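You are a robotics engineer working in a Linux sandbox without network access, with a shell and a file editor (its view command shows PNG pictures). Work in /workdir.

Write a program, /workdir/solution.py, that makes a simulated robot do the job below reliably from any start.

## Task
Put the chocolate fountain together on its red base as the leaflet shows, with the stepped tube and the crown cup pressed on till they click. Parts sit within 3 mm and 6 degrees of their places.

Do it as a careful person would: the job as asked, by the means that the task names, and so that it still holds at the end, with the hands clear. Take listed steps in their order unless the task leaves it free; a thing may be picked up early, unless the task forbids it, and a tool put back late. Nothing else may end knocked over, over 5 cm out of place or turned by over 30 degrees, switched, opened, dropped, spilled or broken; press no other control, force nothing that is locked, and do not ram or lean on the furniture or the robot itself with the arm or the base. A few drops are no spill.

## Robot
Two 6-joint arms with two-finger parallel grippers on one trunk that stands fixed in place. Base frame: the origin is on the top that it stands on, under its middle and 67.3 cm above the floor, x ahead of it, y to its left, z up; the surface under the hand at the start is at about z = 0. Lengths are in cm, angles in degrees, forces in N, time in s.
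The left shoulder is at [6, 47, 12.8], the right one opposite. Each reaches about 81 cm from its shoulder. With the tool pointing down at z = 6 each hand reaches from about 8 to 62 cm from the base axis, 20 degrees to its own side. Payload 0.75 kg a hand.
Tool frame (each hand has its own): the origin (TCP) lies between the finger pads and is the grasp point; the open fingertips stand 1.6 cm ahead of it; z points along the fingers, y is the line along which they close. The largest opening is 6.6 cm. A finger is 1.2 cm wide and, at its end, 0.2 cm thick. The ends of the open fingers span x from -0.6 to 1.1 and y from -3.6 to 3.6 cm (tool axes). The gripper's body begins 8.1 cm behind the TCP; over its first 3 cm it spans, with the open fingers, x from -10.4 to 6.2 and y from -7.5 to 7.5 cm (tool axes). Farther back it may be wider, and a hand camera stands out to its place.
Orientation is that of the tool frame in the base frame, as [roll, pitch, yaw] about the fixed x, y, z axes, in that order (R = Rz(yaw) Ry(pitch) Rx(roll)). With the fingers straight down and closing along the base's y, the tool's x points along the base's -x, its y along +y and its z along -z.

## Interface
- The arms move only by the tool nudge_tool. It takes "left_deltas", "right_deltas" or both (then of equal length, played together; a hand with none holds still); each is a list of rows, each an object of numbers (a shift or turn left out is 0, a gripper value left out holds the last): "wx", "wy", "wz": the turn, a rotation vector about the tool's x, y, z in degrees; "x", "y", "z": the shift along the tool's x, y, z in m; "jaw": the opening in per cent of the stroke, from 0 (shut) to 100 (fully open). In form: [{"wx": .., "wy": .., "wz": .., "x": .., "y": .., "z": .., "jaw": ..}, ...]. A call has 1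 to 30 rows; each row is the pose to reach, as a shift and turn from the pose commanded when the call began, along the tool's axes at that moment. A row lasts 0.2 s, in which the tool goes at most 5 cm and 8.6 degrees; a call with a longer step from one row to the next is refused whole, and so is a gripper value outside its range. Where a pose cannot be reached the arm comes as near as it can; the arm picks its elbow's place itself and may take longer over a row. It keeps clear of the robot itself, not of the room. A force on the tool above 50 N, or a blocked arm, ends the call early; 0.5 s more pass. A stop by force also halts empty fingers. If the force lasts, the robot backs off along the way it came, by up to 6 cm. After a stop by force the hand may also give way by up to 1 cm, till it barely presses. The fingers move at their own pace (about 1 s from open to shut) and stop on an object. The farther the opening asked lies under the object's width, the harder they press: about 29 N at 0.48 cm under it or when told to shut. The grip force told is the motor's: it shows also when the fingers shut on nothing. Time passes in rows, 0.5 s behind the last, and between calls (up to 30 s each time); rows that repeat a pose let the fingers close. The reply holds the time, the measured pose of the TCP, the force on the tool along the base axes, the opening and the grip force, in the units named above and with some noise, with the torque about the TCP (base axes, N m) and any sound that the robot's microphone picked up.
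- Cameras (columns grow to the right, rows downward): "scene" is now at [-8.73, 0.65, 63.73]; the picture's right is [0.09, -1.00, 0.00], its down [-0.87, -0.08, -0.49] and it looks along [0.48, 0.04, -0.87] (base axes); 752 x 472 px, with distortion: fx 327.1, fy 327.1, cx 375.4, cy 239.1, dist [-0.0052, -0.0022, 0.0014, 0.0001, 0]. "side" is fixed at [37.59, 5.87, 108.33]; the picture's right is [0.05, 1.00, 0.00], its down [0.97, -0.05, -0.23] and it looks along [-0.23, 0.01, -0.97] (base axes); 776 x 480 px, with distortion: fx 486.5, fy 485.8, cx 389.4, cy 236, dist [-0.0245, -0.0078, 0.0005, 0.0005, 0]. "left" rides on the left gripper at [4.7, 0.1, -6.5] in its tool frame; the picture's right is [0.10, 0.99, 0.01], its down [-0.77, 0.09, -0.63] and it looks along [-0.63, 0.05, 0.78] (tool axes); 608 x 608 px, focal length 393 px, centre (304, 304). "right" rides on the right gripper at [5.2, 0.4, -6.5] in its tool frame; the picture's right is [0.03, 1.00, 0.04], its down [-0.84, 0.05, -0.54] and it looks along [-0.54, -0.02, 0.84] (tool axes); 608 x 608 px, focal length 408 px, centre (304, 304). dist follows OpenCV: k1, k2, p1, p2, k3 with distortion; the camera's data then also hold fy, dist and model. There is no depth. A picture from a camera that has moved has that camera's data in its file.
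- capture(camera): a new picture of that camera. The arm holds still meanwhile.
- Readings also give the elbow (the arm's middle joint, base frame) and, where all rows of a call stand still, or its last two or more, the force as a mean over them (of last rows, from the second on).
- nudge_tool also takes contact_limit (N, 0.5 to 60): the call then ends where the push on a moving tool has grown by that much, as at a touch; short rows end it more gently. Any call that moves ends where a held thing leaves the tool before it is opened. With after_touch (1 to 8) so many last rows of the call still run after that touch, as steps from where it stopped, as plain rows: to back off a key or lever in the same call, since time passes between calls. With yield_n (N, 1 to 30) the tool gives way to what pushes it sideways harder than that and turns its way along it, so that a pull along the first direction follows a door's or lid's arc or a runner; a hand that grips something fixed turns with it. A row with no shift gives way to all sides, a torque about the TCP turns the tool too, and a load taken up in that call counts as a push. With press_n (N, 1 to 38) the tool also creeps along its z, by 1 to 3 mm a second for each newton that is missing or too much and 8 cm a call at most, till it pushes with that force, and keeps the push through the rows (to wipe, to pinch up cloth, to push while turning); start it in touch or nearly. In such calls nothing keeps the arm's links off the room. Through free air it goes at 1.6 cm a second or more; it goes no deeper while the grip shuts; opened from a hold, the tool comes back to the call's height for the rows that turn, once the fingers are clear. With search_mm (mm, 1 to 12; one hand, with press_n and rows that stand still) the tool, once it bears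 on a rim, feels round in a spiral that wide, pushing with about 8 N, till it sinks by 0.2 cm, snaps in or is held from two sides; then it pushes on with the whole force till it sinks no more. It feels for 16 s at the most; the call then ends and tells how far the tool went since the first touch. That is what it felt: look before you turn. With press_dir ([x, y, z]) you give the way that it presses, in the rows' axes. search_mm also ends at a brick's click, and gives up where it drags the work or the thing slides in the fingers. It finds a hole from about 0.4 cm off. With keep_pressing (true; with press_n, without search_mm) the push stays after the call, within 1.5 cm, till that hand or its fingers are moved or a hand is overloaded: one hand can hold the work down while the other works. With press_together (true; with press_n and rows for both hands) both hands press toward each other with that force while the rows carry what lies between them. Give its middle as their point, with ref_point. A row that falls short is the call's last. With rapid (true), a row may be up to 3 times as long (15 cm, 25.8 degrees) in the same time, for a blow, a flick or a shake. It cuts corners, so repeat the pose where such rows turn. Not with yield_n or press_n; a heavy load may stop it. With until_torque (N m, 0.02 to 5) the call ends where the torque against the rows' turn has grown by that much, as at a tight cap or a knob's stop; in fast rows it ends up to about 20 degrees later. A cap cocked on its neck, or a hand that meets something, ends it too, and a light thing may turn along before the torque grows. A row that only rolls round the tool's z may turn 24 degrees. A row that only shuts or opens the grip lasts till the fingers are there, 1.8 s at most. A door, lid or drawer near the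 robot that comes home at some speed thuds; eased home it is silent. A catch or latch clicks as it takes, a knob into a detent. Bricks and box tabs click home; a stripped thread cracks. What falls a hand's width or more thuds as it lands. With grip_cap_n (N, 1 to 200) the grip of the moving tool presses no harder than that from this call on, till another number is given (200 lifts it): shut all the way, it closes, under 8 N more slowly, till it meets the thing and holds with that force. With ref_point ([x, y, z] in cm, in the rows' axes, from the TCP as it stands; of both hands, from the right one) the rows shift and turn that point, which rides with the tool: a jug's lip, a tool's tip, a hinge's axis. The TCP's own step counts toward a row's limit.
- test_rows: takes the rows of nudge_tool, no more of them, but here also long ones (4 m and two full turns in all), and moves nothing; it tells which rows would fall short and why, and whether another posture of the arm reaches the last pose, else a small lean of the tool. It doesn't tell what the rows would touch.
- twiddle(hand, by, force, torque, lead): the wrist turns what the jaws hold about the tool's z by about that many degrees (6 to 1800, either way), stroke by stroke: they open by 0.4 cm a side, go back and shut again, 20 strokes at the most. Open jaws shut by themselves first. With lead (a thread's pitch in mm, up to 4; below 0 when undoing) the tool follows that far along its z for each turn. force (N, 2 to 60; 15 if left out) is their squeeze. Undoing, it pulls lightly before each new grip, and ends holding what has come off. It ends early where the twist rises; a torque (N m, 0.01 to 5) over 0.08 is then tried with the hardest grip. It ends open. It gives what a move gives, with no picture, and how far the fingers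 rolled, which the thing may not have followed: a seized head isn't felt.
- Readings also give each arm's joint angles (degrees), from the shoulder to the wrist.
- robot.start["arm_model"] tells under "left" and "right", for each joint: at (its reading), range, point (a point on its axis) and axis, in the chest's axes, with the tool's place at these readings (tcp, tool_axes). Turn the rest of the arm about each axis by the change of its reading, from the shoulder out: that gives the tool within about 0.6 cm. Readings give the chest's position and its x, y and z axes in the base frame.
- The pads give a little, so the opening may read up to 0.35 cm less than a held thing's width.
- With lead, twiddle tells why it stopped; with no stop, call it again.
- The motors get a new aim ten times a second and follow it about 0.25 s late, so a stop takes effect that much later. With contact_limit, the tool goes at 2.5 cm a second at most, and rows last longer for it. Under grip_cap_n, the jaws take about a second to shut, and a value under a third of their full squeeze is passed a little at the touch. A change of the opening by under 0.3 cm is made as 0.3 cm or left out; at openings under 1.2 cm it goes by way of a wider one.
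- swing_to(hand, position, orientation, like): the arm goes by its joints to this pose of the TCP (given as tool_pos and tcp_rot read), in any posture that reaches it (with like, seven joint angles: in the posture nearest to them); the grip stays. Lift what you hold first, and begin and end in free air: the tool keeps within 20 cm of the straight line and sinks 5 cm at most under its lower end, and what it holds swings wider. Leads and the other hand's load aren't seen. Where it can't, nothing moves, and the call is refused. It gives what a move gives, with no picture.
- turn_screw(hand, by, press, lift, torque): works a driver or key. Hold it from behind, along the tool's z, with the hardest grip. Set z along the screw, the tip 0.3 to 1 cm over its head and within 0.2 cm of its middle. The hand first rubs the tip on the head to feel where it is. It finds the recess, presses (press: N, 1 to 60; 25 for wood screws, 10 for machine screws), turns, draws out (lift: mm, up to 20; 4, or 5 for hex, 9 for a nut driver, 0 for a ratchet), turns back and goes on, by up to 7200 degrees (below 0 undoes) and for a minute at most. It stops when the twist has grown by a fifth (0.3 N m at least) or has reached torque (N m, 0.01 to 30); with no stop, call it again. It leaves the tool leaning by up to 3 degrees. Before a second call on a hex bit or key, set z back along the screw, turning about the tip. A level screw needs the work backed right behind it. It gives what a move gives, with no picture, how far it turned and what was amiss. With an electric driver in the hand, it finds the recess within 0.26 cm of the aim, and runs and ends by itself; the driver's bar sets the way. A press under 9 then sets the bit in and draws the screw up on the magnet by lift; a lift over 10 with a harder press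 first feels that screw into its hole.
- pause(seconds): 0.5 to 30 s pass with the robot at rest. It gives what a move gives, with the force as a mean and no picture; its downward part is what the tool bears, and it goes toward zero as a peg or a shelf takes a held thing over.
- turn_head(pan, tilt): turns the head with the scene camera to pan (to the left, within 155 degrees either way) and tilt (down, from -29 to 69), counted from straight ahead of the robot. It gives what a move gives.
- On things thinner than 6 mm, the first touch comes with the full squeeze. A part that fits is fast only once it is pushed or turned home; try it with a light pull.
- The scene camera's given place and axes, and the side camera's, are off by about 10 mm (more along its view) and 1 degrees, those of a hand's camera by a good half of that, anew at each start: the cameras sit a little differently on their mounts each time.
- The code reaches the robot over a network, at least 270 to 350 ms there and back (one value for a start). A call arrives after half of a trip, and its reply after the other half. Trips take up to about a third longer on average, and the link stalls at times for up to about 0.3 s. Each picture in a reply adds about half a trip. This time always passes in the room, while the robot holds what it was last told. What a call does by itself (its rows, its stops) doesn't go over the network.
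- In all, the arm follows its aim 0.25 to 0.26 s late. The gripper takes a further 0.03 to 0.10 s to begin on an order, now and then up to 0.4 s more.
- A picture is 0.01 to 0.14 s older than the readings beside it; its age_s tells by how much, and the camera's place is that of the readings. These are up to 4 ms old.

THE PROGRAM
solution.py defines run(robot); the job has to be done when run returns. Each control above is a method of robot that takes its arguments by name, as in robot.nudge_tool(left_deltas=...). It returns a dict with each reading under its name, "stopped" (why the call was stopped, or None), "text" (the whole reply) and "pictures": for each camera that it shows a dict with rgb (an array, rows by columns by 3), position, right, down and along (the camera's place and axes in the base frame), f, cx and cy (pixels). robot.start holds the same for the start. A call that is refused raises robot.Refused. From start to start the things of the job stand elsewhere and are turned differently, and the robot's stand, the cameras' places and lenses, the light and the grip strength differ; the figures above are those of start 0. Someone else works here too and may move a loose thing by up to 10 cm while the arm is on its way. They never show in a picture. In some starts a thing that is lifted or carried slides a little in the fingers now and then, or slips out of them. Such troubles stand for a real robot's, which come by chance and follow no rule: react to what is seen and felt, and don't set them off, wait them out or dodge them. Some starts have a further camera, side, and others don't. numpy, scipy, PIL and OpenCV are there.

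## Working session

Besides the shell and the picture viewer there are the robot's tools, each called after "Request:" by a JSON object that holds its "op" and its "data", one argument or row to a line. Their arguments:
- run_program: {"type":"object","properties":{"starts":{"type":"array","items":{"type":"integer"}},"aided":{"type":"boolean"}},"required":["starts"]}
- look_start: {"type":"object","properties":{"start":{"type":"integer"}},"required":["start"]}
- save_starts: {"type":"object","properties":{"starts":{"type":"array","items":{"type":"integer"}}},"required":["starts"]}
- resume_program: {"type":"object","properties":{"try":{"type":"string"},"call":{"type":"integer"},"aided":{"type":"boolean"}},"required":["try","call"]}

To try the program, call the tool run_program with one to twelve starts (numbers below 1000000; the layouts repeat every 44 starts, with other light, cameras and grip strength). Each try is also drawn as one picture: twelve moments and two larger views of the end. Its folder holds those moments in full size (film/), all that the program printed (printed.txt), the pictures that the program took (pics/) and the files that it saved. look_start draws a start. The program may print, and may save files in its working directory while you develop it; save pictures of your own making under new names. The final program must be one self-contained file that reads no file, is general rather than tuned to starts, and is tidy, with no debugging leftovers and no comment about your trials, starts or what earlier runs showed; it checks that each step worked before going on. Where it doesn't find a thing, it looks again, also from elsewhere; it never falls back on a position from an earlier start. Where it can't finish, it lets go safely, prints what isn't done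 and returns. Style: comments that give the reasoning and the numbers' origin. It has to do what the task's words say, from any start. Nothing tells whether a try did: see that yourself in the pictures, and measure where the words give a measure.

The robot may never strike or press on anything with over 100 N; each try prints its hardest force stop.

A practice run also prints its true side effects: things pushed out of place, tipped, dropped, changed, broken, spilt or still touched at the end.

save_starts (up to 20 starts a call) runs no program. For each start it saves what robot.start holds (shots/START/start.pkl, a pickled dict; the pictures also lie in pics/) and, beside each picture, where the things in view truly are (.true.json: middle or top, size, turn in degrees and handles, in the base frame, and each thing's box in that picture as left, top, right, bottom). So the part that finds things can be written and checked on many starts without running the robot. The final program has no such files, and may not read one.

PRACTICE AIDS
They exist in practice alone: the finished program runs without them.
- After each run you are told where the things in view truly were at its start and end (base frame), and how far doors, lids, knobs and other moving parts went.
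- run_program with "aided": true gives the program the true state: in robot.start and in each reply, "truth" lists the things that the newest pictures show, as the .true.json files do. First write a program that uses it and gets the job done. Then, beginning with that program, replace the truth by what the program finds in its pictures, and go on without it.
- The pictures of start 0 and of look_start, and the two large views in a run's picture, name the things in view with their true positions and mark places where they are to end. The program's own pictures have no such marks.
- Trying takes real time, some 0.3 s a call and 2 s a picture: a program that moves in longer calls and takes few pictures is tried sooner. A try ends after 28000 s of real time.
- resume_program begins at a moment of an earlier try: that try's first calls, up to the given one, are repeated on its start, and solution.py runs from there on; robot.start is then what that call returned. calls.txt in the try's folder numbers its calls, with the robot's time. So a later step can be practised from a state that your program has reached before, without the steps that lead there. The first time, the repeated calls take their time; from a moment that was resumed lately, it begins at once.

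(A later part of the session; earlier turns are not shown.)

```bash
cd /workdir && sed -n 1600,1890p solution.py
```

```text
        """Sinks to a height. If the part is held up, the tower's place is doubted, and the part is lifted and
        centred anew; the auger is also turned, in case its socket has missed the corners of the pin."""
        for twist in (0, 15, -15, 30, -30, 45):
            if twist:
                self.twist = twist * self.part.keyed
                self.cell.belief.loosen(self.cell.parts[BASE].block, [0.2, 0.2, 0, 0, 0, 0])
                self.centre(self.height + 0.6, 0.07)
            self.sink(goal, step, patience=7)
            self.observe()
            if self.height < goal + 0.2:
                return
        raise Trouble(f"the {self.part.name} is held up {self.height:.1f} cm over its seat")

    def thread(self):
        """Takes the part down through its gates to the seat."""
        gates = np.multiply(GATES[self.part.name], self.cell.belief.stretch()[Z, Z])
        for gate, goal in zip(gates, [*(gates[:-1] - 1), 0.2]):
            if self.height > gate:
                self.lower(gate + 0.8, step=1.0)
                self.centre(gate + 0.5, 0.07)
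            if self.height > goal:
                self.lower(goal, step=0.4)


# ----------------------------------------------------------------------------------------------- the job

CLICKING = {STEPPED: 1.33, CROWN: 2.29}  # the parts that click, and the inner radius of their upper rims
HEEL, HEEL_THICKNESS = np.array([0.9, 0, 1.05]), 0.47  # where the fingers' lower edges are to meet such a rim
PLAY = [0.05, 0.05, 0.03, 0.004, 0.004, 0]  # how a part that is home may stand off its seat
ASKEW = [0.15, 0.15, 0.6, 0.06, 0.06, 0]  # and one that is not


@contextmanager
def reported():
    """Tells of a trouble and goes on."""
    try:
        yield
    except Trouble as trouble:
        print(f"Trouble: {trouble}.")


class Job(Scout):
    """Builds the tower, part by part."""

    def __init__(self, robot):
        super().__init__(robot)
        self.clicked = set()
        self.failures = []  # moves by which the present part could not be picked up

    def over_seat(self, part, height=0.0):
        """What a part sits on, and the pose on that of its seat or of a gate."""
        below, seat = SEATS[part.name]
        return self.parts[below], lift((seat + height) * self.belief.stretch()[Z, Z])

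    def seat(self, part):
        below, anchor = self.over_seat(part)
        return below.pose @ anchor

    def headroom(self, part):
        """How far over its seat a part has to be to clear the tower."""
        return max(other.pose[Z, 3] + other.height for other in self.tower(part)) + 2.5 - self.seat(part)[Z, 3]

    def is_home(self, part):
        """Within the task's 6 degrees and, with a margin for the cameras' error, its 3 mm; clicked if it clicks."""
        if part not in self.tower() or part.name in CLICKING and part not in self.clicked:
            return False
        offset, middle = inv(self.seat(part)) @ part.pose, UP * part.height / 2
        return norm(apply(offset, middle) - middle) < 0.27 and lean(offset) < 6

    def reach_for(self, part):
        """Brings a hand before a part and looks closely. The move is planned anew if the part lies otherwise."""
        for allowed_turn in (15, 30, 180):
            expected = part.pose
            move = Planner(self, part, self.failures).next_move(self.seat(part), self.headroom(part))
            self.park(self.other(move.arm))
            move.arm.set_jaws(move.grip.opening)
            self.travel(move.arm, move.hover)
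            view = self.look(move.arm.side)
            self.measure(view, *self.tower())
            if not part.support:
                pose = lift(-self.table) @ expected
                guesses = guesses_at(part, pose, 0.7, bonus=0.03)
                if is_lying(pose):  # from afar, the two ends of a lying part look much alike
                    middle = shift(apply(pose, UP * part.height / 2))
                    guesses += guesses_at(part, middle @ turn(Z, 180) @ inv(middle) @ pose, 0.7)
                self.choose(part, guesses, [view], 0.4)
                if not part.known:
                    raise Trouble(f"the {part.name} is not where it was")
            change = inv(expected) @ part.pose
            turned = bearing(change[:3, X])
            if norm(change[:3, 3]) < 1.5 and lean(change) < 10 and abs(turned) <= allowed_turn:
                return move._replace(spin=move.spin - turned)
        raise Trouble(f"the looks at the {part.name} do not agree")

    def pick(self, move):
        arm, grip, part = move.arm, move.grip, move.grip.part
        self.failures.append(move)
        for back, within in ((2.5, 0.3), (0, 0.1)):
            tool = grip.tool(part.pose, move.spin) @ lift(-back)
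            arm.glide(tool, 1.0)
            arm.settle(tool, within, PINCH)
            if not self.track(self.look(arm.side), part, part.block, [0.5, 0.5, 0.1, 0, 0, 0.05]) and back:
                part.forget()
                raise Trouble(f"the {part.name} is not before the fingers")
        arm.settle(grip.tool(part.pose, move.spin), 0.12, PINCH)
        arm.set_jaws(0)
        if not -0.45 < arm.opening - grip.width < 0.2:  # the pads give by up to 0.35
            part.forget()
            raise Trouble(f"the fingers closed to {arm.opening} cm, which does not fit the {part.name}")
        on_table = not part.support
        part.put(arm, grip.in_hand, [0.2, 0.05, 0.2, 0.04, 0.08, 0.2 * part.keyed],
                 lift(-grip.height) @ turn(Z, -move.spin))
        arm.grip, self.failures = grip, []
        self.measure(self.look(arm.side), part)
        if on_table:
            arm.glide(lift(RISE) @ arm.pose, 1.0)
            self.track(self.look(arm.side), part, part.block, SLIDE)

    def bring(self, arm, poses, height):
        """Carries the part in a hand to a height over the easiest of some poses, and gives that pose."""
        self.park(self.other(arm))
        ways = approaches(self.room(arm), poses @ inv(arm.in_hand), arm.grip.opening, height)
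        if not len(ways.ease):
            raise Trouble(f"the {arm.held.name} cannot be brought there as it lies in the fingers")
        best = np.argmax(ways.ease * nearness(ways.postures[:, -1], arm.posture))
        self.travel(arm, ways.postures[best, -1])
        return poses[ways.index[best]]

    def watch(self, descent):
        """Brings the free hand's camera to the side. The holding hand's camera judges distance badly, so the free
        one should look across its line of sight, along the way that its fingers close."""
        arm, part, helper = descent.arm, descent.part, self.other(descent.arm)
        tools = [descent.tool(descent.height / 2), descent.tool(0), descent.tool(0) @ lift(-HOVER)]
        swept = arm_balls(arm.side, np.array([arm.posture] + [arm.solve(tool, arm.joints) for tool in tools]),
                          STROKE, arm.load)
        room = self.room(helper)
        room.balls = np.vstack([room.balls, *(balls.reshape(-1, 4) + [0, 0, 0, 2] for balls in swept)])
        target = apply(self.seat(part), min(self.headroom(part) / 2, 7) * UP)

        def crosswise(places):
            sight = (places - target)[:, :2]
            return 0.3 + abs(sight @ tools[1][:2, Y]) / norm(sight, axis=1)

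        slope = {BASIN: 55, AUGER: 40, WIDE: 40}.get(part.name, 20)  # it has to see over the basin's rim
        helper.set_jaws(STROKE)
        self.aim_camera(helper, room, target, 20, slope, crosswise)
        self.track_tower(self.look(helper.side))

    def is_threaded(self, part):
        offset = (inv(self.seat(part)) @ part.pose)[:3, 3]
        return norm(offset[:2]) < 2 and offset[Z] < self.headroom(part) - 1.5

    def descent(self, arm, pose):
        """The descent to the seat of the part in a hand, turned about its axis as in `pose`."""
        below, anchor = self.over_seat(arm.held)
        return Descent(self, arm, below.chain() + [anchor, turn(Z, bearing((inv(below.pose) @ pose)[:3, X]))])

    def assemble(self, arm):
        """Puts the part in a hand on its seat, and presses it home if it clicks."""
        part, pose = arm.held, arm.held.pose
        for _ in range(3):
            seat = self.seat(part)
            if not self.is_threaded(part):
                pose = self.bring(arm, seat @ turn(Z, SPINS[::9] if part.keyed else SPINS), self.headroom(part))
            descent = self.descent(arm, pose)
            self.watch(descent)
            if norm((self.seat(part) - seat)[:3, 3]) < 2:
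                break
        descent.observe()
        descent.centre(min(descent.height, self.headroom(part) - 1), 0.25)
        descent.thread()
        arm.relax()
        arm.grip = None
        spread = np.add(PLAY, np.multiply([0, 0, 0, 0.01, 0.01, 0.2], part.keyed))
        part.put(*self.over_seat(part), spread, turn(Z, bearing((inv(self.seat(part)) @ part.pose)[:3, X])))
        if part.name == STEPPED:  # sliding fingers come to bear on its step, while they would shoot off the crown cup
            arm.press_home(PINCH)
        if part.name in CLICKING and not arm.heard_snap:
            self.press_rim(arm, part)

    def press_rim(self, arm, part):
        """Presses a part home from above. Pushed on one side it would bind, so the fingertips are set just inside
        its rim and spread there, till their slanting backs bear on both sides alike."""
        grasp, narrow = arm.pose, 2 * (CLICKING[part.name] * self.belief.stretch()[X, X] - HEEL_THICKNESS)

        def tool(height):
            return shift(apply(part.pose, (part.height + height) * UP) - apply(grasp, HEEL)) @ grasp

        arm.open_jaws(STROKE)
        arm.glide(tool(1.5), 0.8)
        arm.set_jaws(narrow)
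        for height in (1.5, 1.0, 0.8):
            self.inspect(part)
            arm.settle(tool(height), 0.08, HEEL)
        arm.glide(tool(-0.2), 0.3)
        arm.open_jaws(narrow + 0.45)
        arm.press_home(HEEL)
        arm.set_jaws(arm.opening - 0.1)  # neither spreading nor pinching, they come out without pulling at it
        arm.glide(tool(1.5), 0.8)

    def set_down(self, arm, spot):
        """Sets the part in a hand down on the table: at the spot or, without one, wherever there is room."""
        part, pose = arm.held, lift(self.table - arm.held.skin[:, Z].min()) @ arm.held.pose
        with reported():
            if self.is_threaded(part):
                self.descent(arm, part.pose).rise(self.headroom(part))
            spots = np.reshape(Planner(self, part).spots() if spot is None else spot, (-1, 1, 4, 4))
            pose = self.bring(arm, (spots @ turn(Z, SPINS)).reshape(-1, 4, 4), RISE)
            self.track(self.look(arm.side), part, part.block, SLIDE)
        if arm.held:
            descent = Descent(self, arm, [pose])
            descent.sink(1.2, step=1.0, patience=2)
            descent.sink(-1.0, step=0.3, patience=3)
            arm.relax()
            arm.grip = None
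            part.put(*guesses_at(part, lift(-self.table) @ pose, 0.5)[0][1:])

    def inspect(self, part):
        """Measures how a part sits on the tower once the fingers are off it."""
        seen = False
        for side in self.arms:
            view = self.look(side)
            self.measure(view, *self.tower(part))
            seen |= self.track(view, part, part.block, ASKEW)
        if not seen:
            part.forget()
            raise Trouble(f"the {part.name} is not seen on its seat")

    def attempt(self, part):
        """Picks a part up and puts it on the tower, or else down again. The hand ends empty and drawn back."""
        move = self.reach_for(part)
        try:
            with reported():
                self.pick(move)
                if move.spot is None:
                    self.assemble(move.arm)
            if move.arm.held:
                self.set_down(move.arm, move.spot)
        finally:
            if move.arm.heard_snap:
                self.clicked.add(part)
            with reported():
                move.arm.let_go(move.grip.opening, HOVER)
        if part in self.tower():
            self.inspect(part)

    def locate(self, part):
        """Looks for a part if its place is not known. Once handled, it may also have fallen onto the tower."""
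        def perches(sought):
            heights = (0, *GATES[part.name]) if sought is part and part.name != BASE else ()
            return [Guess(0.35, *self.over_seat(part, height), ASKEW, turn(Z, spin))
                    for height in heights for spin in part.spins]

        for _ in range(2):
            if not part.known:
                with reported():
                    self.survey(perches)
        if not part.known:
            raise Trouble(f"the {part.name} is nowhere to be seen")

    def install(self, part):
        for _ in range(7):
            self.locate(part)
            if self.is_home(part):
                return
            try:
                self.attempt(part)
            except Trouble as trouble:
                print(f"Trouble: {trouble}.")
                part.forget()
        if not self.is_home(part):
            raise Trouble(f"the {part.name} does not get home")

    def work(self):
        self.wake()
        self.locate(self.parts[BASE])
        with reported():
            self.find_pin()
        for name in SEATS:
            self.install(self.parts[name])


def run(robot):
    job = Job(robot)
    with reported():
        job.work()
    for arm in job.arms.values():
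        with reported():
            job.park(arm)
    missing = [name for name in SEATS if not job.is_home(job.parts[name])]
    print(f"Not done: {', '.join(missing)}." if missing else "The fountain is put together.")
```

Request:
{"op": "run_program", "data": {
  "starts": [321,322,323,324,325,326,327,328,331,332]
}}

```text
start 321: the program ran to its end; ended at 1040 s after 670 calls; force stops 0; side effects: none; picture: runs/030_start321/film.png
truly, at the start (base frame, cm): fountain base middle [34.9, -2.7, 4.0], turned -99.0 degrees; steel basin middle [16.9, 30.2, 1.6], turned -20.0 degrees; auger middle [35.1, -22.2, 9.0], turned -144.0 degrees; wide tower tube middle [42.7, 10.6, 3.6], turned -62.0 degrees; large tier middle [34.4, 27.2, 1.3], turned -78.0 degrees; middle tier middle [23.7, 56.4, 1.1], turned -171.0 degrees; small tier middle [19.3, -27.1, 1.0], turned -126.0 degrees; auger guide middle [30.4, 41.2, 1.4], turned 176.0 degrees; stepped tower tube middle [7.8, -12.7, 1.3], turned -99.0 degrees; crown cup middle [10.4, 3.5, 0.8], turned -14.0 degrees; drying peg middle [33.5, -22.7, 0.9], turned -54.0 degrees; jar of sprinkles middle [57.9, -6.5, 4.5], turned -86.0 degrees; leaflet middle [50.0, 44.6, 12.0], turned -87.0 degrees
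truly, at the end (base frame, cm): fountain base middle [34.3, -2.8, 4.0], turned -99.0 degrees; steel basin middle [34.3, -2.9, 7.5], turned -34.0 degrees; auger middle [34.2, -2.8, 15.0], turned -96.0 degrees; wide tower tube middle [34.3, -2.9, 9.7], turned -72.0 degrees; large tier middle [34.3, -2.9, 11.5], turned -152.0 degrees; middle tier middle [34.3, -2.9, 15.4], turned 67.0 degrees; small tier middle [34.3, -2.9, 18.8], turned -84.0 degrees; auger guide middle [34.3, -2.8, 23.1], turned 54.0 degrees; stepped tower tube middle [34.3, -2.9, 17.3], turned -114.0 degrees; crown cup middle [34.3, -2.9, 22.0], turned -92.0 degrees; leaflet middle [50.0, 44.6, 12.0], turned -87.0 degrees
The fountain is put together.

start 322: the program ran to its end; ended at 1132 s after 681 calls; force stops 0; side effects: none; picture: runs/030_start322/film.png
truly, at the start (base frame, cm): fountain base middle [37.9, -7.4, 4.6], turned -14.0 degrees; steel basin middle [25.5, 26.3, 2.1], turned 176.0 degrees; auger middle [28.0, -41.7, 9.9], turned 84.0 degrees; wide tower tube middle [59.3, -10.0, 4.2], turned -85.0 degrees; large tier middle [47.1, 13.1, 1.7], turned 113.0 degrees; middle tier middle [19.4, -8.5, 1.6], turned 1.0 degrees; small tier middle [43.6, 36.8, 1.4], turned 32.0 degrees; auger guide middle [46.9, 49.9, 1.9], turned 121.0 degrees; stepped tower tube middle [32.9, -26.6, 1.9], turned -101.0 degrees; crown cup middle [54.4, -28.9, 1.2], turned 128.0 degrees; drying peg middle [28.0, -41.7, 1.3], turned -118.0 degrees; jar of sprinkles middle [55.3, -45.5, 5.0], turned -111.0 degrees
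truly, at the end (base frame, cm): fountain base middle [37.9, -7.4, 4.6], turned -14.0 degrees; steel basin middle [37.9, -7.4, 8.3], turned 91.0 degrees; auger middle [37.8, -7.4, 16.3], turned 167.0 degrees; wide tower tube middle [37.8, -7.4, 10.7], turned -60.0 degrees; large tier middle [37.8, -7.4, 12.7], turned 118.0 degrees; middle tier middle [37.8, -7.4, 16.8], turned -5.0 degrees; small tier middle [37.8, -7.4, 20.5], turned -90.0 degrees; auger guide middle [37.8, -7.4, 24.9], turned -34.0 degrees; stepped tower tube middle [37.8, -7.4, 18.8], turned -155.0 degrees; crown cup middle [37.8, -7.4, 23.8], turned -157.0 degrees; drying peg middle [27.9, -41.7, 1.3], turned -118.0 degrees; jar of sprinkles middle [55.3, -45.5, 5.0], turned -111.0 degrees
Trouble: the small tier has left the fingers.
The fountain is put together.

start 323: the program ran to its end; ended at 1111 s after 710 calls; force stops 0; side effects: none; picture: runs/030_start323/film.png
truly, at the start (base frame, cm): fountain base middle [32.9, 7.4, 4.7], turned 89.0 degrees; steel basin middle [33.3, 30.8, 2.0], turned -77.0 degrees; auger middle [50.4, -29.8, 10.3], turned 98.0 degrees; wide tower tube middle [34.5, -39.5, 4.3], turned 6.0 degrees; large tier middle [58.2, -3.2, 1.6], turned 174.0 degrees; middle tier middle [52.2, -18.6, 1.5], turned 38.0 degrees; small tier middle [32.8, -6.4, 1.4], turned 59.0 degrees; auger guide middle [46.8, -2.9, 1.8], turned -53.0 degrees; stepped tower tube middle [41.9, -22.7, 1.6], turned -108.0 degrees; crown cup middle [44.0, 43.0, 1.2], turned -16.0 degrees; pint of strawberry ice cream middle [23.6, -25.6, 4.4], turned 15.0 degrees; drying peg middle [52.1, -30.2, 1.3], turned -138.0 degrees; leaflet middle [64.8, 33.9, 11.7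], turned -88.0 degrees
truly, at the end (base frame, cm): fountain base middle [32.9, 7.4, 4.7], turned 89.0 degrees; steel basin middle [32.9, 7.4, 8.7], turned -98.0 degrees; auger middle [32.9, 7.4, 17.2], turned 178.0 degrees; wide tower tube middle [32.9, 7.4, 11.2], turned -4.0 degrees; large tier middle [32.9, 7.4, 13.3], turned -156.0 degrees; middle tier middle [32.9, 7.3, 17.7], turned 97.0 degrees; small tier middle [32.9, 7.4, 21.5], turned 29.0 degrees; auger guide middle [32.9, 7.3, 26.3], turned -67.0 degrees; stepped tower tube middle [32.9, 7.4, 19.7], turned -151.0 degrees; crown cup middle [32.9, 7.4, 25.1], turned -119.0 degrees; pint of strawberry ice cream middle [23.6, -25.6, 4.4], turned 15.0 degrees
The fountain is put together.

start 324: the program ran to its end; ended at 1089 s after 650 calls; force stops 0; side effects: none; picture: runs/030_start324/film.png
truly, at the start (base frame, cm): fountain base middle [24.6, -4.4, 4.3], turned -108.0 degrees; steel basin middle [48.4, -7.8, 1.8], turned -88.0 degrees; auger middle [21.7, -40.1, 9.7], turned 141.0 degrees; wide tower tube middle [4.4, -17.5, 3.9], turned -117.0 degrees; large tier middle [22.6, 20.5, 1.4], turned 7.0 degrees; middle tier middle [40.9, -25.7, 1.3], turned -164.0 degrees; small tier middle [29.9, -25.6, 1.1], turned 61.0 degrees; auger guide middle [43.0, 4.5, 1.6], turned -76.0 degrees; stepped tower tube middle [9.1, -27.9, 1.5], turned 52.0 degrees; crown cup middle [35.5, 17.1, 0.9], turned -133.0 degrees; pint of strawberry ice cream middle [36.6, 37.4, 4.3], turned -66.0 degrees; drying peg middle [21.8, -41.9, 1.0], turned -131.0 degrees; leaflet middle [59.6, 19.9, 13.4], turned -97.0 degrees
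truly, at the end (base frame, cm): fountain base middle [24.6, -4.4, 4.3], turned -108.0 degrees; steel basin middle [24.6, -4.3, 8.1], turned -67.0 degrees; auger middle [24.6, -4.3, 16.3], turned 163.0 degrees; wide tower tube middle [24.6, -4.2, 10.6], turned -165.0 degrees; large tier middle [24.6, -4.2, 12.5], turned -32.0 degrees; middle tier middle [24.6, -4.2, 16.8], turned -154.0 degrees; small tier middle [24.6, -4.2, 20.5], turned 109.0 degrees; auger guide middle [24.5, -4.3, 25.0], turned -64.0 degrees; stepped tower tube middle [24.6, -4.2, 18.7], turned -139.0 degrees; crown cup middle [24.6, -4.2, 23.9], turned 126.0 degrees; pint of strawberry ice cream middle [36.6, 37.4, 4.3], turned -66.0 degrees; drying peg middle [21.8, -41.9, 1.0], turned -131.0 degrees
The fountain is put together.

start 325: the program ran to its end; ended at 1192 s after 711 calls; force stops 0; side effects: none; picture: runs/030_start325/film.png
truly, at the start (base frame, cm): fountain base middle [18.5, 2.6, 4.9], turned 180.0 degrees; steel basin middle [36.4, 28.1, 2.2], turned -76.0 degrees; auger middle [33.8, -34.5, 10.6], turned -133.0 degrees; wide tower tube middle [51.8, -19.7, 4.5], turned 64.0 degrees; large tier middle [49.8, 8.9, 1.8], turned -107.0 degrees; middle tier middle [20.4, -18.2, 1.6], turned -47.0 degrees; small tier middle [42.5, -12.1, 1.5], turned -10.0 degrees; auger guide middle [50.2, 24.6, 2.0], turned -17.0 degrees; stepped tower tube middle [67.9, -16.7, 1.8], turned -132.0 degrees; crown cup middle [46.5, 46.2, 1.3], turned 169.0 degrees; drying peg middle [35.5, -33.5, 1.4], turned -74.0 degrees
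truly, at the end (base frame, cm): fountain base middle [18.5, 2.6, 4.9], turned 180.0 degrees; steel basin middle [18.5, 2.7, 8.9], turned -115.0 degrees; auger middle [18.5, 2.7, 17.6], turned -93.0 degrees; wide tower tube middle [18.4, 2.6, 11.5], turned 85.0 degrees; large tier middle [18.5, 2.6, 13.6], turned -146.0 degrees; middle tier middle [18.4, 2.6, 18.0], turned 7.0 degrees; small tier middle [18.4, 2.6, 22.0], turned -10.0 degrees; auger guide middle [18.3, 2.6, 26.8], turned -27.0 degrees; stepped tower tube middle [18.4, 2.6, 20.1], turned 67.0 degrees; crown cup middle [18.4, 2.6, 25.6], turned 49.0 degrees; bottle of water middle [41.9, 65.1, 9.9], turned -98.0 degrees; drying peg middle [35.5, -33.5, 1.4], turned -74.0 degrees
Trouble: the stepped tube is not where it was.
The fountain is put together.

start 326: the program ran to its end; ended at 1148 s after 675 calls; force stops 0; side effects: none; picture: runs/030_start326/film.png
truly, at the start (base frame, cm): fountain base middle [24.9, 5.0, 4.2], turned -63.0 degrees; steel basin middle [16.3, 27.4, 1.6], turned -131.0 degrees; auger middle [58.3, -13.6, 9.7], turned -56.0 degrees; wide tower tube middle [43.5, 6.5, 3.8], turned 119.0 degrees; large tier middle [40.2, 26.1, 1.2], turned -60.0 degrees; middle tier middle [33.3, -31.6, 1.1], turned -141.0 degrees; small tier middle [28.7, -13.5, 0.9], turned -164.0 degrees; auger guide middle [37.0, 45.4, 1.4], turned -35.0 degrees; stepped tower tube middle [47.6, -19.0, 1.2], turned -112.0 degrees; crown cup middle [21.7, 44.7, 0.7], turned 37.0 degrees; drying peg middle [59.8, -15.2, 0.8], turned -98.0 degrees; box of waffle mix middle [54.6, -43.7, 9.1], turned -111.0 degrees; leaflet middle [52.2, 42.0, 11.3], turned -75.0 degrees
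truly, at the end (base frame, cm): fountain base middle [24.9, 5.0, 4.2], turned -63.0 degrees; steel basin middle [24.9, 4.9, 8.1], turned -134.0 degrees; auger middle [24.9, 5.0, 16.3], turned 25.0 degrees; wide tower tube middle [24.9, 4.9, 10.5], turned 124.0 degrees; large tier middle [24.9, 4.9, 12.5], turned -102.0 degrees; middle tier middle [24.9, 4.9, 16.8], turned -44.0 degrees; small tier middle [24.9, 4.9, 20.6], turned 173.0 degrees; auger guide middle [24.9, 4.9, 25.2], turned -137.0 degrees; stepped tower tube middle [24.9, 4.9, 18.8], turned -143.0 degrees; crown cup middle [24.9, 4.9, 24.0], turned 72.0 degrees; leaflet middle [52.2, 42.0, 11.3], turned -75.0 degrees; box of waffle mix middle [54.6, -43.7, 9.1], turned -111.0 degrees
The fountain is put together.

start 327: the program ran to its end; ended at 1404 s after 576 calls; force stops 0; side effects: none; picture: runs/030_start327/film.png
truly, at the start (base frame, cm): fountain base middle [24.4, 1.2, 3.5], turned -90.0 degrees; steel basin middle [12.7, 23.7, 1.1], turned -172.0 degrees; auger middle [56.8, -18.8, 8.6], turned -140.0 degrees; wide tower tube middle [41.2, -12.5, 3.1], turned 52.0 degrees; large tier middle [35.3, 23.8, 0.8], turned -11.0 degrees; middle tier middle [56.0, 3.2, 0.6], turned -16.0 degrees; small tier middle [26.6, -17.9, 0.5], turned -160.0 degrees; auger guide middle [34.1, 39.8, 0.9], turned -117.0 degrees; stepped tower tube middle [44.1, 11.4, 0.9], turned -92.0 degrees; crown cup middle [42.9, 38.5, 0.3], turned -3.0 degrees; drying peg middle [58.2, -18.1, 0.4], turned -63.0 degrees; leaflet middle [56.3, 42.9, 11.0], turned -81.0 degrees; bottle of water middle [62.4, -38.5, 8.5], turned 155.0 degrees
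truly, at the end (base frame, cm): fountain base middle [24.4, 1.2, 3.5], turned -90.0 degrees; steel basin middle [24.4, 1.1, 7.1], turned 178.0 degrees; auger middle [24.4, 1.2, 14.8], turned -88.0 degrees; wide tower tube middle [24.4, 1.0, 9.4], turned 18.0 degrees; large tier middle [24.5, 1.0, 11.2], turned -49.0 degrees; middle tier middle [56.0, 3.2, 0.6], turned -16.0 degrees; small tier middle [26.6, -17.9, 0.5], turned -160.0 degrees; auger guide middle [34.1, 39.8, 0.9], turned -117.0 degrees; stepped tower tube middle [44.1, 11.4, 0.9], turned -92.0 degrees; crown cup middle [42.9, 38.5, 0.3], turned -3.0 degrees; leaflet middle [56.3, 42.9, 11.0], turned -81.0 degrees
Trouble: the basin has left the fingers.
Trouble: the large tier is not where it was.
Trouble: the stepped tube is nowhere to be seen.
Not done: stepped tube, middle tier, small tier, crown cup, auger guide.

start 328: the program ran to its end; ended at 1215 s after 731 calls; force stops 0; side effects: none; picture: runs/030_start328/film.png
truly, at the start (base frame, cm): fountain base middle [36.4, -6.6, 3.7], turned 6.0 degrees; steel basin middle [25.2, 23.5, 1.2], turned 126.0 degrees; auger middle [30.4, -42.3, 8.9], turned 16.0 degrees; wide tower tube middle [33.6, -24.6, 3.3], turned 178.0 degrees; large tier middle [45.0, 5.5, 0.8], turned 73.0 degrees; middle tier middle [44.6, -39.8, 0.7], turned 82.0 degrees; small tier middle [43.2, 38.2, 0.6], turned 77.0 degrees; auger guide middle [52.5, 20.2, 1.0], turned -23.0 degrees; stepped tower tube middle [9.5, -21.6, 0.9], turned 168.0 degrees; crown cup middle [24.3, -27.8, 0.4], turned 72.0 degrees; pint of strawberry ice cream middle [56.8, -22.9, 3.8], turned -2.0 degrees; drying peg middle [29.5, -43.9, 0.5], turned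 -140.0 degrees; jar of sprinkles middle [62.4, -9.9, 4.2], turned -109.0 degrees; bottle of water middle [29.5, -57.8, 8.8], turned -11.0 degrees; leaflet middle [69.3, 21.2, 12.1], turned -104.0 degrees
truly, at the end (base frame, cm): fountain base middle [36.4, -6.6, 3.7], turned 6.0 degrees; steel basin middle [36.4, -6.6, 7.3], turned 22.0 degrees; auger middle [36.3, -6.6, 15.2], turned 97.0 degrees; wide tower tube middle [36.4, -6.6, 9.7], turned -147.0 degrees; large tier middle [36.4, -6.6, 11.6], turned 78.0 degrees; middle tier middle [36.4, -6.6, 15.6], turned 147.0 degrees; small tier middle [36.5, -6.6, 19.2], turned -35.0 degrees; auger guide middle [36.4, -6.6, 23.6], turned -102.0 degrees; stepped tower tube middle [36.4, -6.6, 17.5], turned -94.0 degrees; crown cup middle [36.4, -6.6, 22.5], turned 150.0 degrees; bottle of water middle [29.5, -57.8, 8.8], turned -11.0 degrees; drying peg middle [29.5, -43.9, 0.5], turned -140.0 degrees
Trouble: the crown cup has left the fingers.
The fountain is put together.

start 331: the program ran to its end; ended at 1231 s after 745 calls; force stops 0; side effects: none; picture: runs/030_start331/film.png
truly, at the start (base frame, cm): fountain base middle [37.0, -5.5, 4.1], turned -100.0 degrees; steel basin middle [18.5, 28.4, 1.7], turned 95.0 degrees; auger middle [32.3, -42.8, 9.3], turned -11.0 degrees; wide tower tube middle [24.7, 6.6, 3.7], turned -18.0 degrees; large tier middle [37.2, 10.9, 1.3], turned -76.0 degrees; middle tier middle [44.4, -27.5, 1.2], turned 174.0 degrees; small tier middle [18.0, -1.2, 1.0], turned -159.0 degrees; auger guide middle [50.8, 22.2, 1.5], turned 70.0 degrees; stepped tower tube middle [58.1, -9.7, 1.3], turned 113.0 degrees; crown cup middle [49.3, 12.5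, 0.8], turned -150.0 degrees; bottle of water middle [27.9, -23.9, 9.0], turned -81.0 degrees; drying peg middle [33.5, -44.1, 0.9], turned -133.0 degrees; leaflet middle [66.7, 16.8, 11.9], turned -93.0 degrees
truly, at the end (base frame, cm): fountain base middle [37.0, -5.5, 4.1], turned -100.0 degrees; steel basin middle [37.0, -5.5, 7.8], turned -15.0 degrees; auger middle [37.0, -5.5, 15.6], turned 81.0 degrees; wide tower tube middle [37.0, -5.4, 10.1], turned -39.0 degrees; large tier middle [37.0, -5.4, 12.0], turned -56.0 degrees; middle tier middle [37.0, -5.4, 16.1], turned 175.0 degrees; small tier middle [37.0, -5.4, 19.6], turned -126.0 degrees; auger guide middle [36.9, -5.5, 24.0], turned -18.0 degrees; stepped tower tube middle [37.0, -5.4, 18.0], turned 55.0 degrees; crown cup middle [37.0, -5.4, 23.0], turned 147.0 degrees; bottle of water middle [27.9, -23.9, 9.0], turned -81.0 degrees; drying peg middle [33.5, -44.1, 0.9], turned -133.0 degrees
Trouble: the stepped tube is not where it was.
The fountain is put together.

start 332: the program ran to its end; ended at 1150 s after 698 calls; force stops 0; side effects: none; picture: runs/030_start332/film.png
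truly, at the start (base frame, cm): fountain base middle [46.4, -3.8, 4.6], turned 78.0 degrees; steel basin middle [5.7, 23.5, 2.0], turned 74.0 degrees; auger middle [44.4, -31.7, 10.1], turned 134.0 degrees; wide tower tube middle [24.7, 1.6, 4.2], turned -38.0 degrees; large tier middle [38.2, 9.9, 1.6], turned -70.0 degrees; middle tier middle [14.1, -22.9, 1.4], turned -159.0 degrees; small tier middle [30.2, 23.7, 1.3], turned 151.0 degrees; auger guide middle [14.2, 33.8, 1.8], turned -103.0 degrees; stepped tower tube middle [27.8, -10.2, 1.4], turned -173.0 degrees; crown cup middle [37.1, -22.6, 1.1], turned -125.0 degrees; leaflet middle [52.9, 32.2, 12.8], turned -87.0 degrees; jar of sprinkles middle [31.9, 37.9, 4.6], turned -79.0 degrees; drying peg middle [43.9, -32.9, 1.2], turned -106.0 degrees; box of waffle mix middle [56.8, -41.6, 9.0], turned -100.0 degrees
truly, at the end (base frame, cm): fountain base middle [46.4, -3.8, 4.6], turned 78.0 degrees; steel basin middle [46.4, -3.8, 8.5], turned -9.0 degrees; auger middle [46.4, -3.8, 16.8], turned 170.0 degrees; wide tower tube middle [46.3, -3.9, 11.0], turned -71.0 degrees; large tier middle [46.3, -3.9, 13.0], turned -74.0 degrees; middle tier middle [46.3, -3.8, 17.2], turned 106.0 degrees; small tier middle [46.3, -3.9, 21.0], turned 46.0 degrees; auger guide middle [46.4, -3.8, 25.7], turned 163.0 degrees; stepped tower tube middle [46.3, -3.9, 19.3], turned -104.0 degrees; crown cup middle [46.3, -3.9, 24.5], turned -30.0 degrees; jar of sprinkles middle [31.9, 37.9, 4.6], turned -79.0 degrees; box of waffle mix middle [56.8, -41.6, 9.0], turned -100.0 degrees; leaflet middle [52.9, 32.2, 12.8], turned -87.0 degrees
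The fountain is put together.
```

```bash
cd /workdir && md5sum solution.py && ls runs/030_start327 && ls runs/030_start327/pics | wc -l && head -80 runs/030_start327/calls.txt | cut -c1-150; ls dev src
```

```text
31b35572fa715d52f5e5d04c7e7d8dce  solution.py
calls.txt
film
film.png
pics
printed.txt
solution.py
408
1 3.6 s nudge_tool
2 7.1 s nudge_tool
3 11.9 s nudge_tool
4 16.8 s nudge_tool
5 17.1 s capture
6 17.8 s capture
7 19.3 s nudge_tool
8 24.5 s nudge_tool
9 24.8 s capture
10 28.5 s nudge_tool
11 28.9 s capture
12 32.2 s nudge_tool
13 32.6 s capture
14 36.6 s nudge_tool
15 37.0 s capture
16 40.4 s nudge_tool
17 40.8 s capture
18 44.1 s nudge_tool
19 44.5 s capture
20 48.0 s nudge_tool
21 48.3 s capture
22 55.8 s nudge_tool
23 59.1 s nudge_tool
24 60.1 s nudge_tool
25 67.1 s nudge_tool
26 68.8 s nudge_tool
27 69.2 s capture
28 72.6 s nudge_tool
29 72.9 s capture
30 76.3 s nudge_tool
31 76.7 s capture
32 80.6 s nudge_tool
33 81.0 s capture
34 84.3 s nudge_tool
35 84.6 s capture
36 88.0 s nudge_tool
37 88.3 s capture
38 91.7 s nudge_tool
39 92.0 s capture
40 99.2 s nudge_tool
41 102.8 s nudge_tool
42 104.4 s turn_head
43 104.8 s capture
44 106.8 s turn_head
45 107.2 s capture
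46 109.5 s turn_head
47 109.9 s capture
48 145.0 s nudge_tool
49 145.4 s capture
50 150.5 s nudge_tool
51 157.5 s nudge_tool
52 159.2 s nudge_tool
53 159.6 s capture
54 166.8 s nudge_tool
55 168.4 s nudge_tool
56 178.9 s nudge_tool
57 179.4 s capture
58 185.6 s nudge_tool
59 193.5 s nudge_tool
60 193.9 s capture
61 197.6 s nudge_tool
62 206.8 s nudge_tool
63 207.2 s capture
64 211.4 s nudge_tool
65 218.4 s nudge_tool
66 220.9 s nudge_tool
67 221.3 s capture
68 228.5 s nudge_tool
69 230.0 s nudge_tool
70 261.0 s nudge_tool
71 261.4 s capture
72 268.7 s nudge_tool
73 269.8 s nudge_tool
74 277.0 s nudge_tool
75 278.9 s nudge_tool
76 279.3 s capture
77 286.6 s nudge_tool
78 287.7 s nudge_tool
79 289.4 s nudge_tool
80 295.5 s nudge_tool
dev:
aid.py
aug.py
build.sh
cal.py
calls.py
common.py
crops.py
data.py
drift.py
dry.py
ed.py
ends.py
err.py
err2.py
ex1.py
ex2.py
ex3.py
exlib.py
feas.py
final.py
fingers.py
frc.py
grain.pkl
harness.py
keys.py
keys2.py
kin.py
kin0.py
lag.py
leaf.py
load.py
log.py
lying.py
mem.py
mont.py
mounts.pkl
old_job.py
par.sh
pins.py
pins2.py
pins3.py
poses.pkl
presses.py
presses2.py
prof.py
refit.py
rel.py
replay.py
rim.py
run0.py
run1.py
run2.py
shapefit.py
slips.py
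slips2.py
stats.py
stiff.py
stiff2.py
t1.py
t10.py
t11.py
t12.py
t13.py
t14.py
t15.py
t2.py
t3.py
t4.py
t5.py
t6.py
t7.py
t8.py
t9.py
vis0.py
wall.py
wall2.py
wall3.py
why.py
x1.py

src:
a_head.py
b_shapes.py
c_belief.py
d_vision.py
e_arm.py
f_room.py
g_cell.py
h_survey.py
i_plan.py
j_scout.py
k_job.py
```

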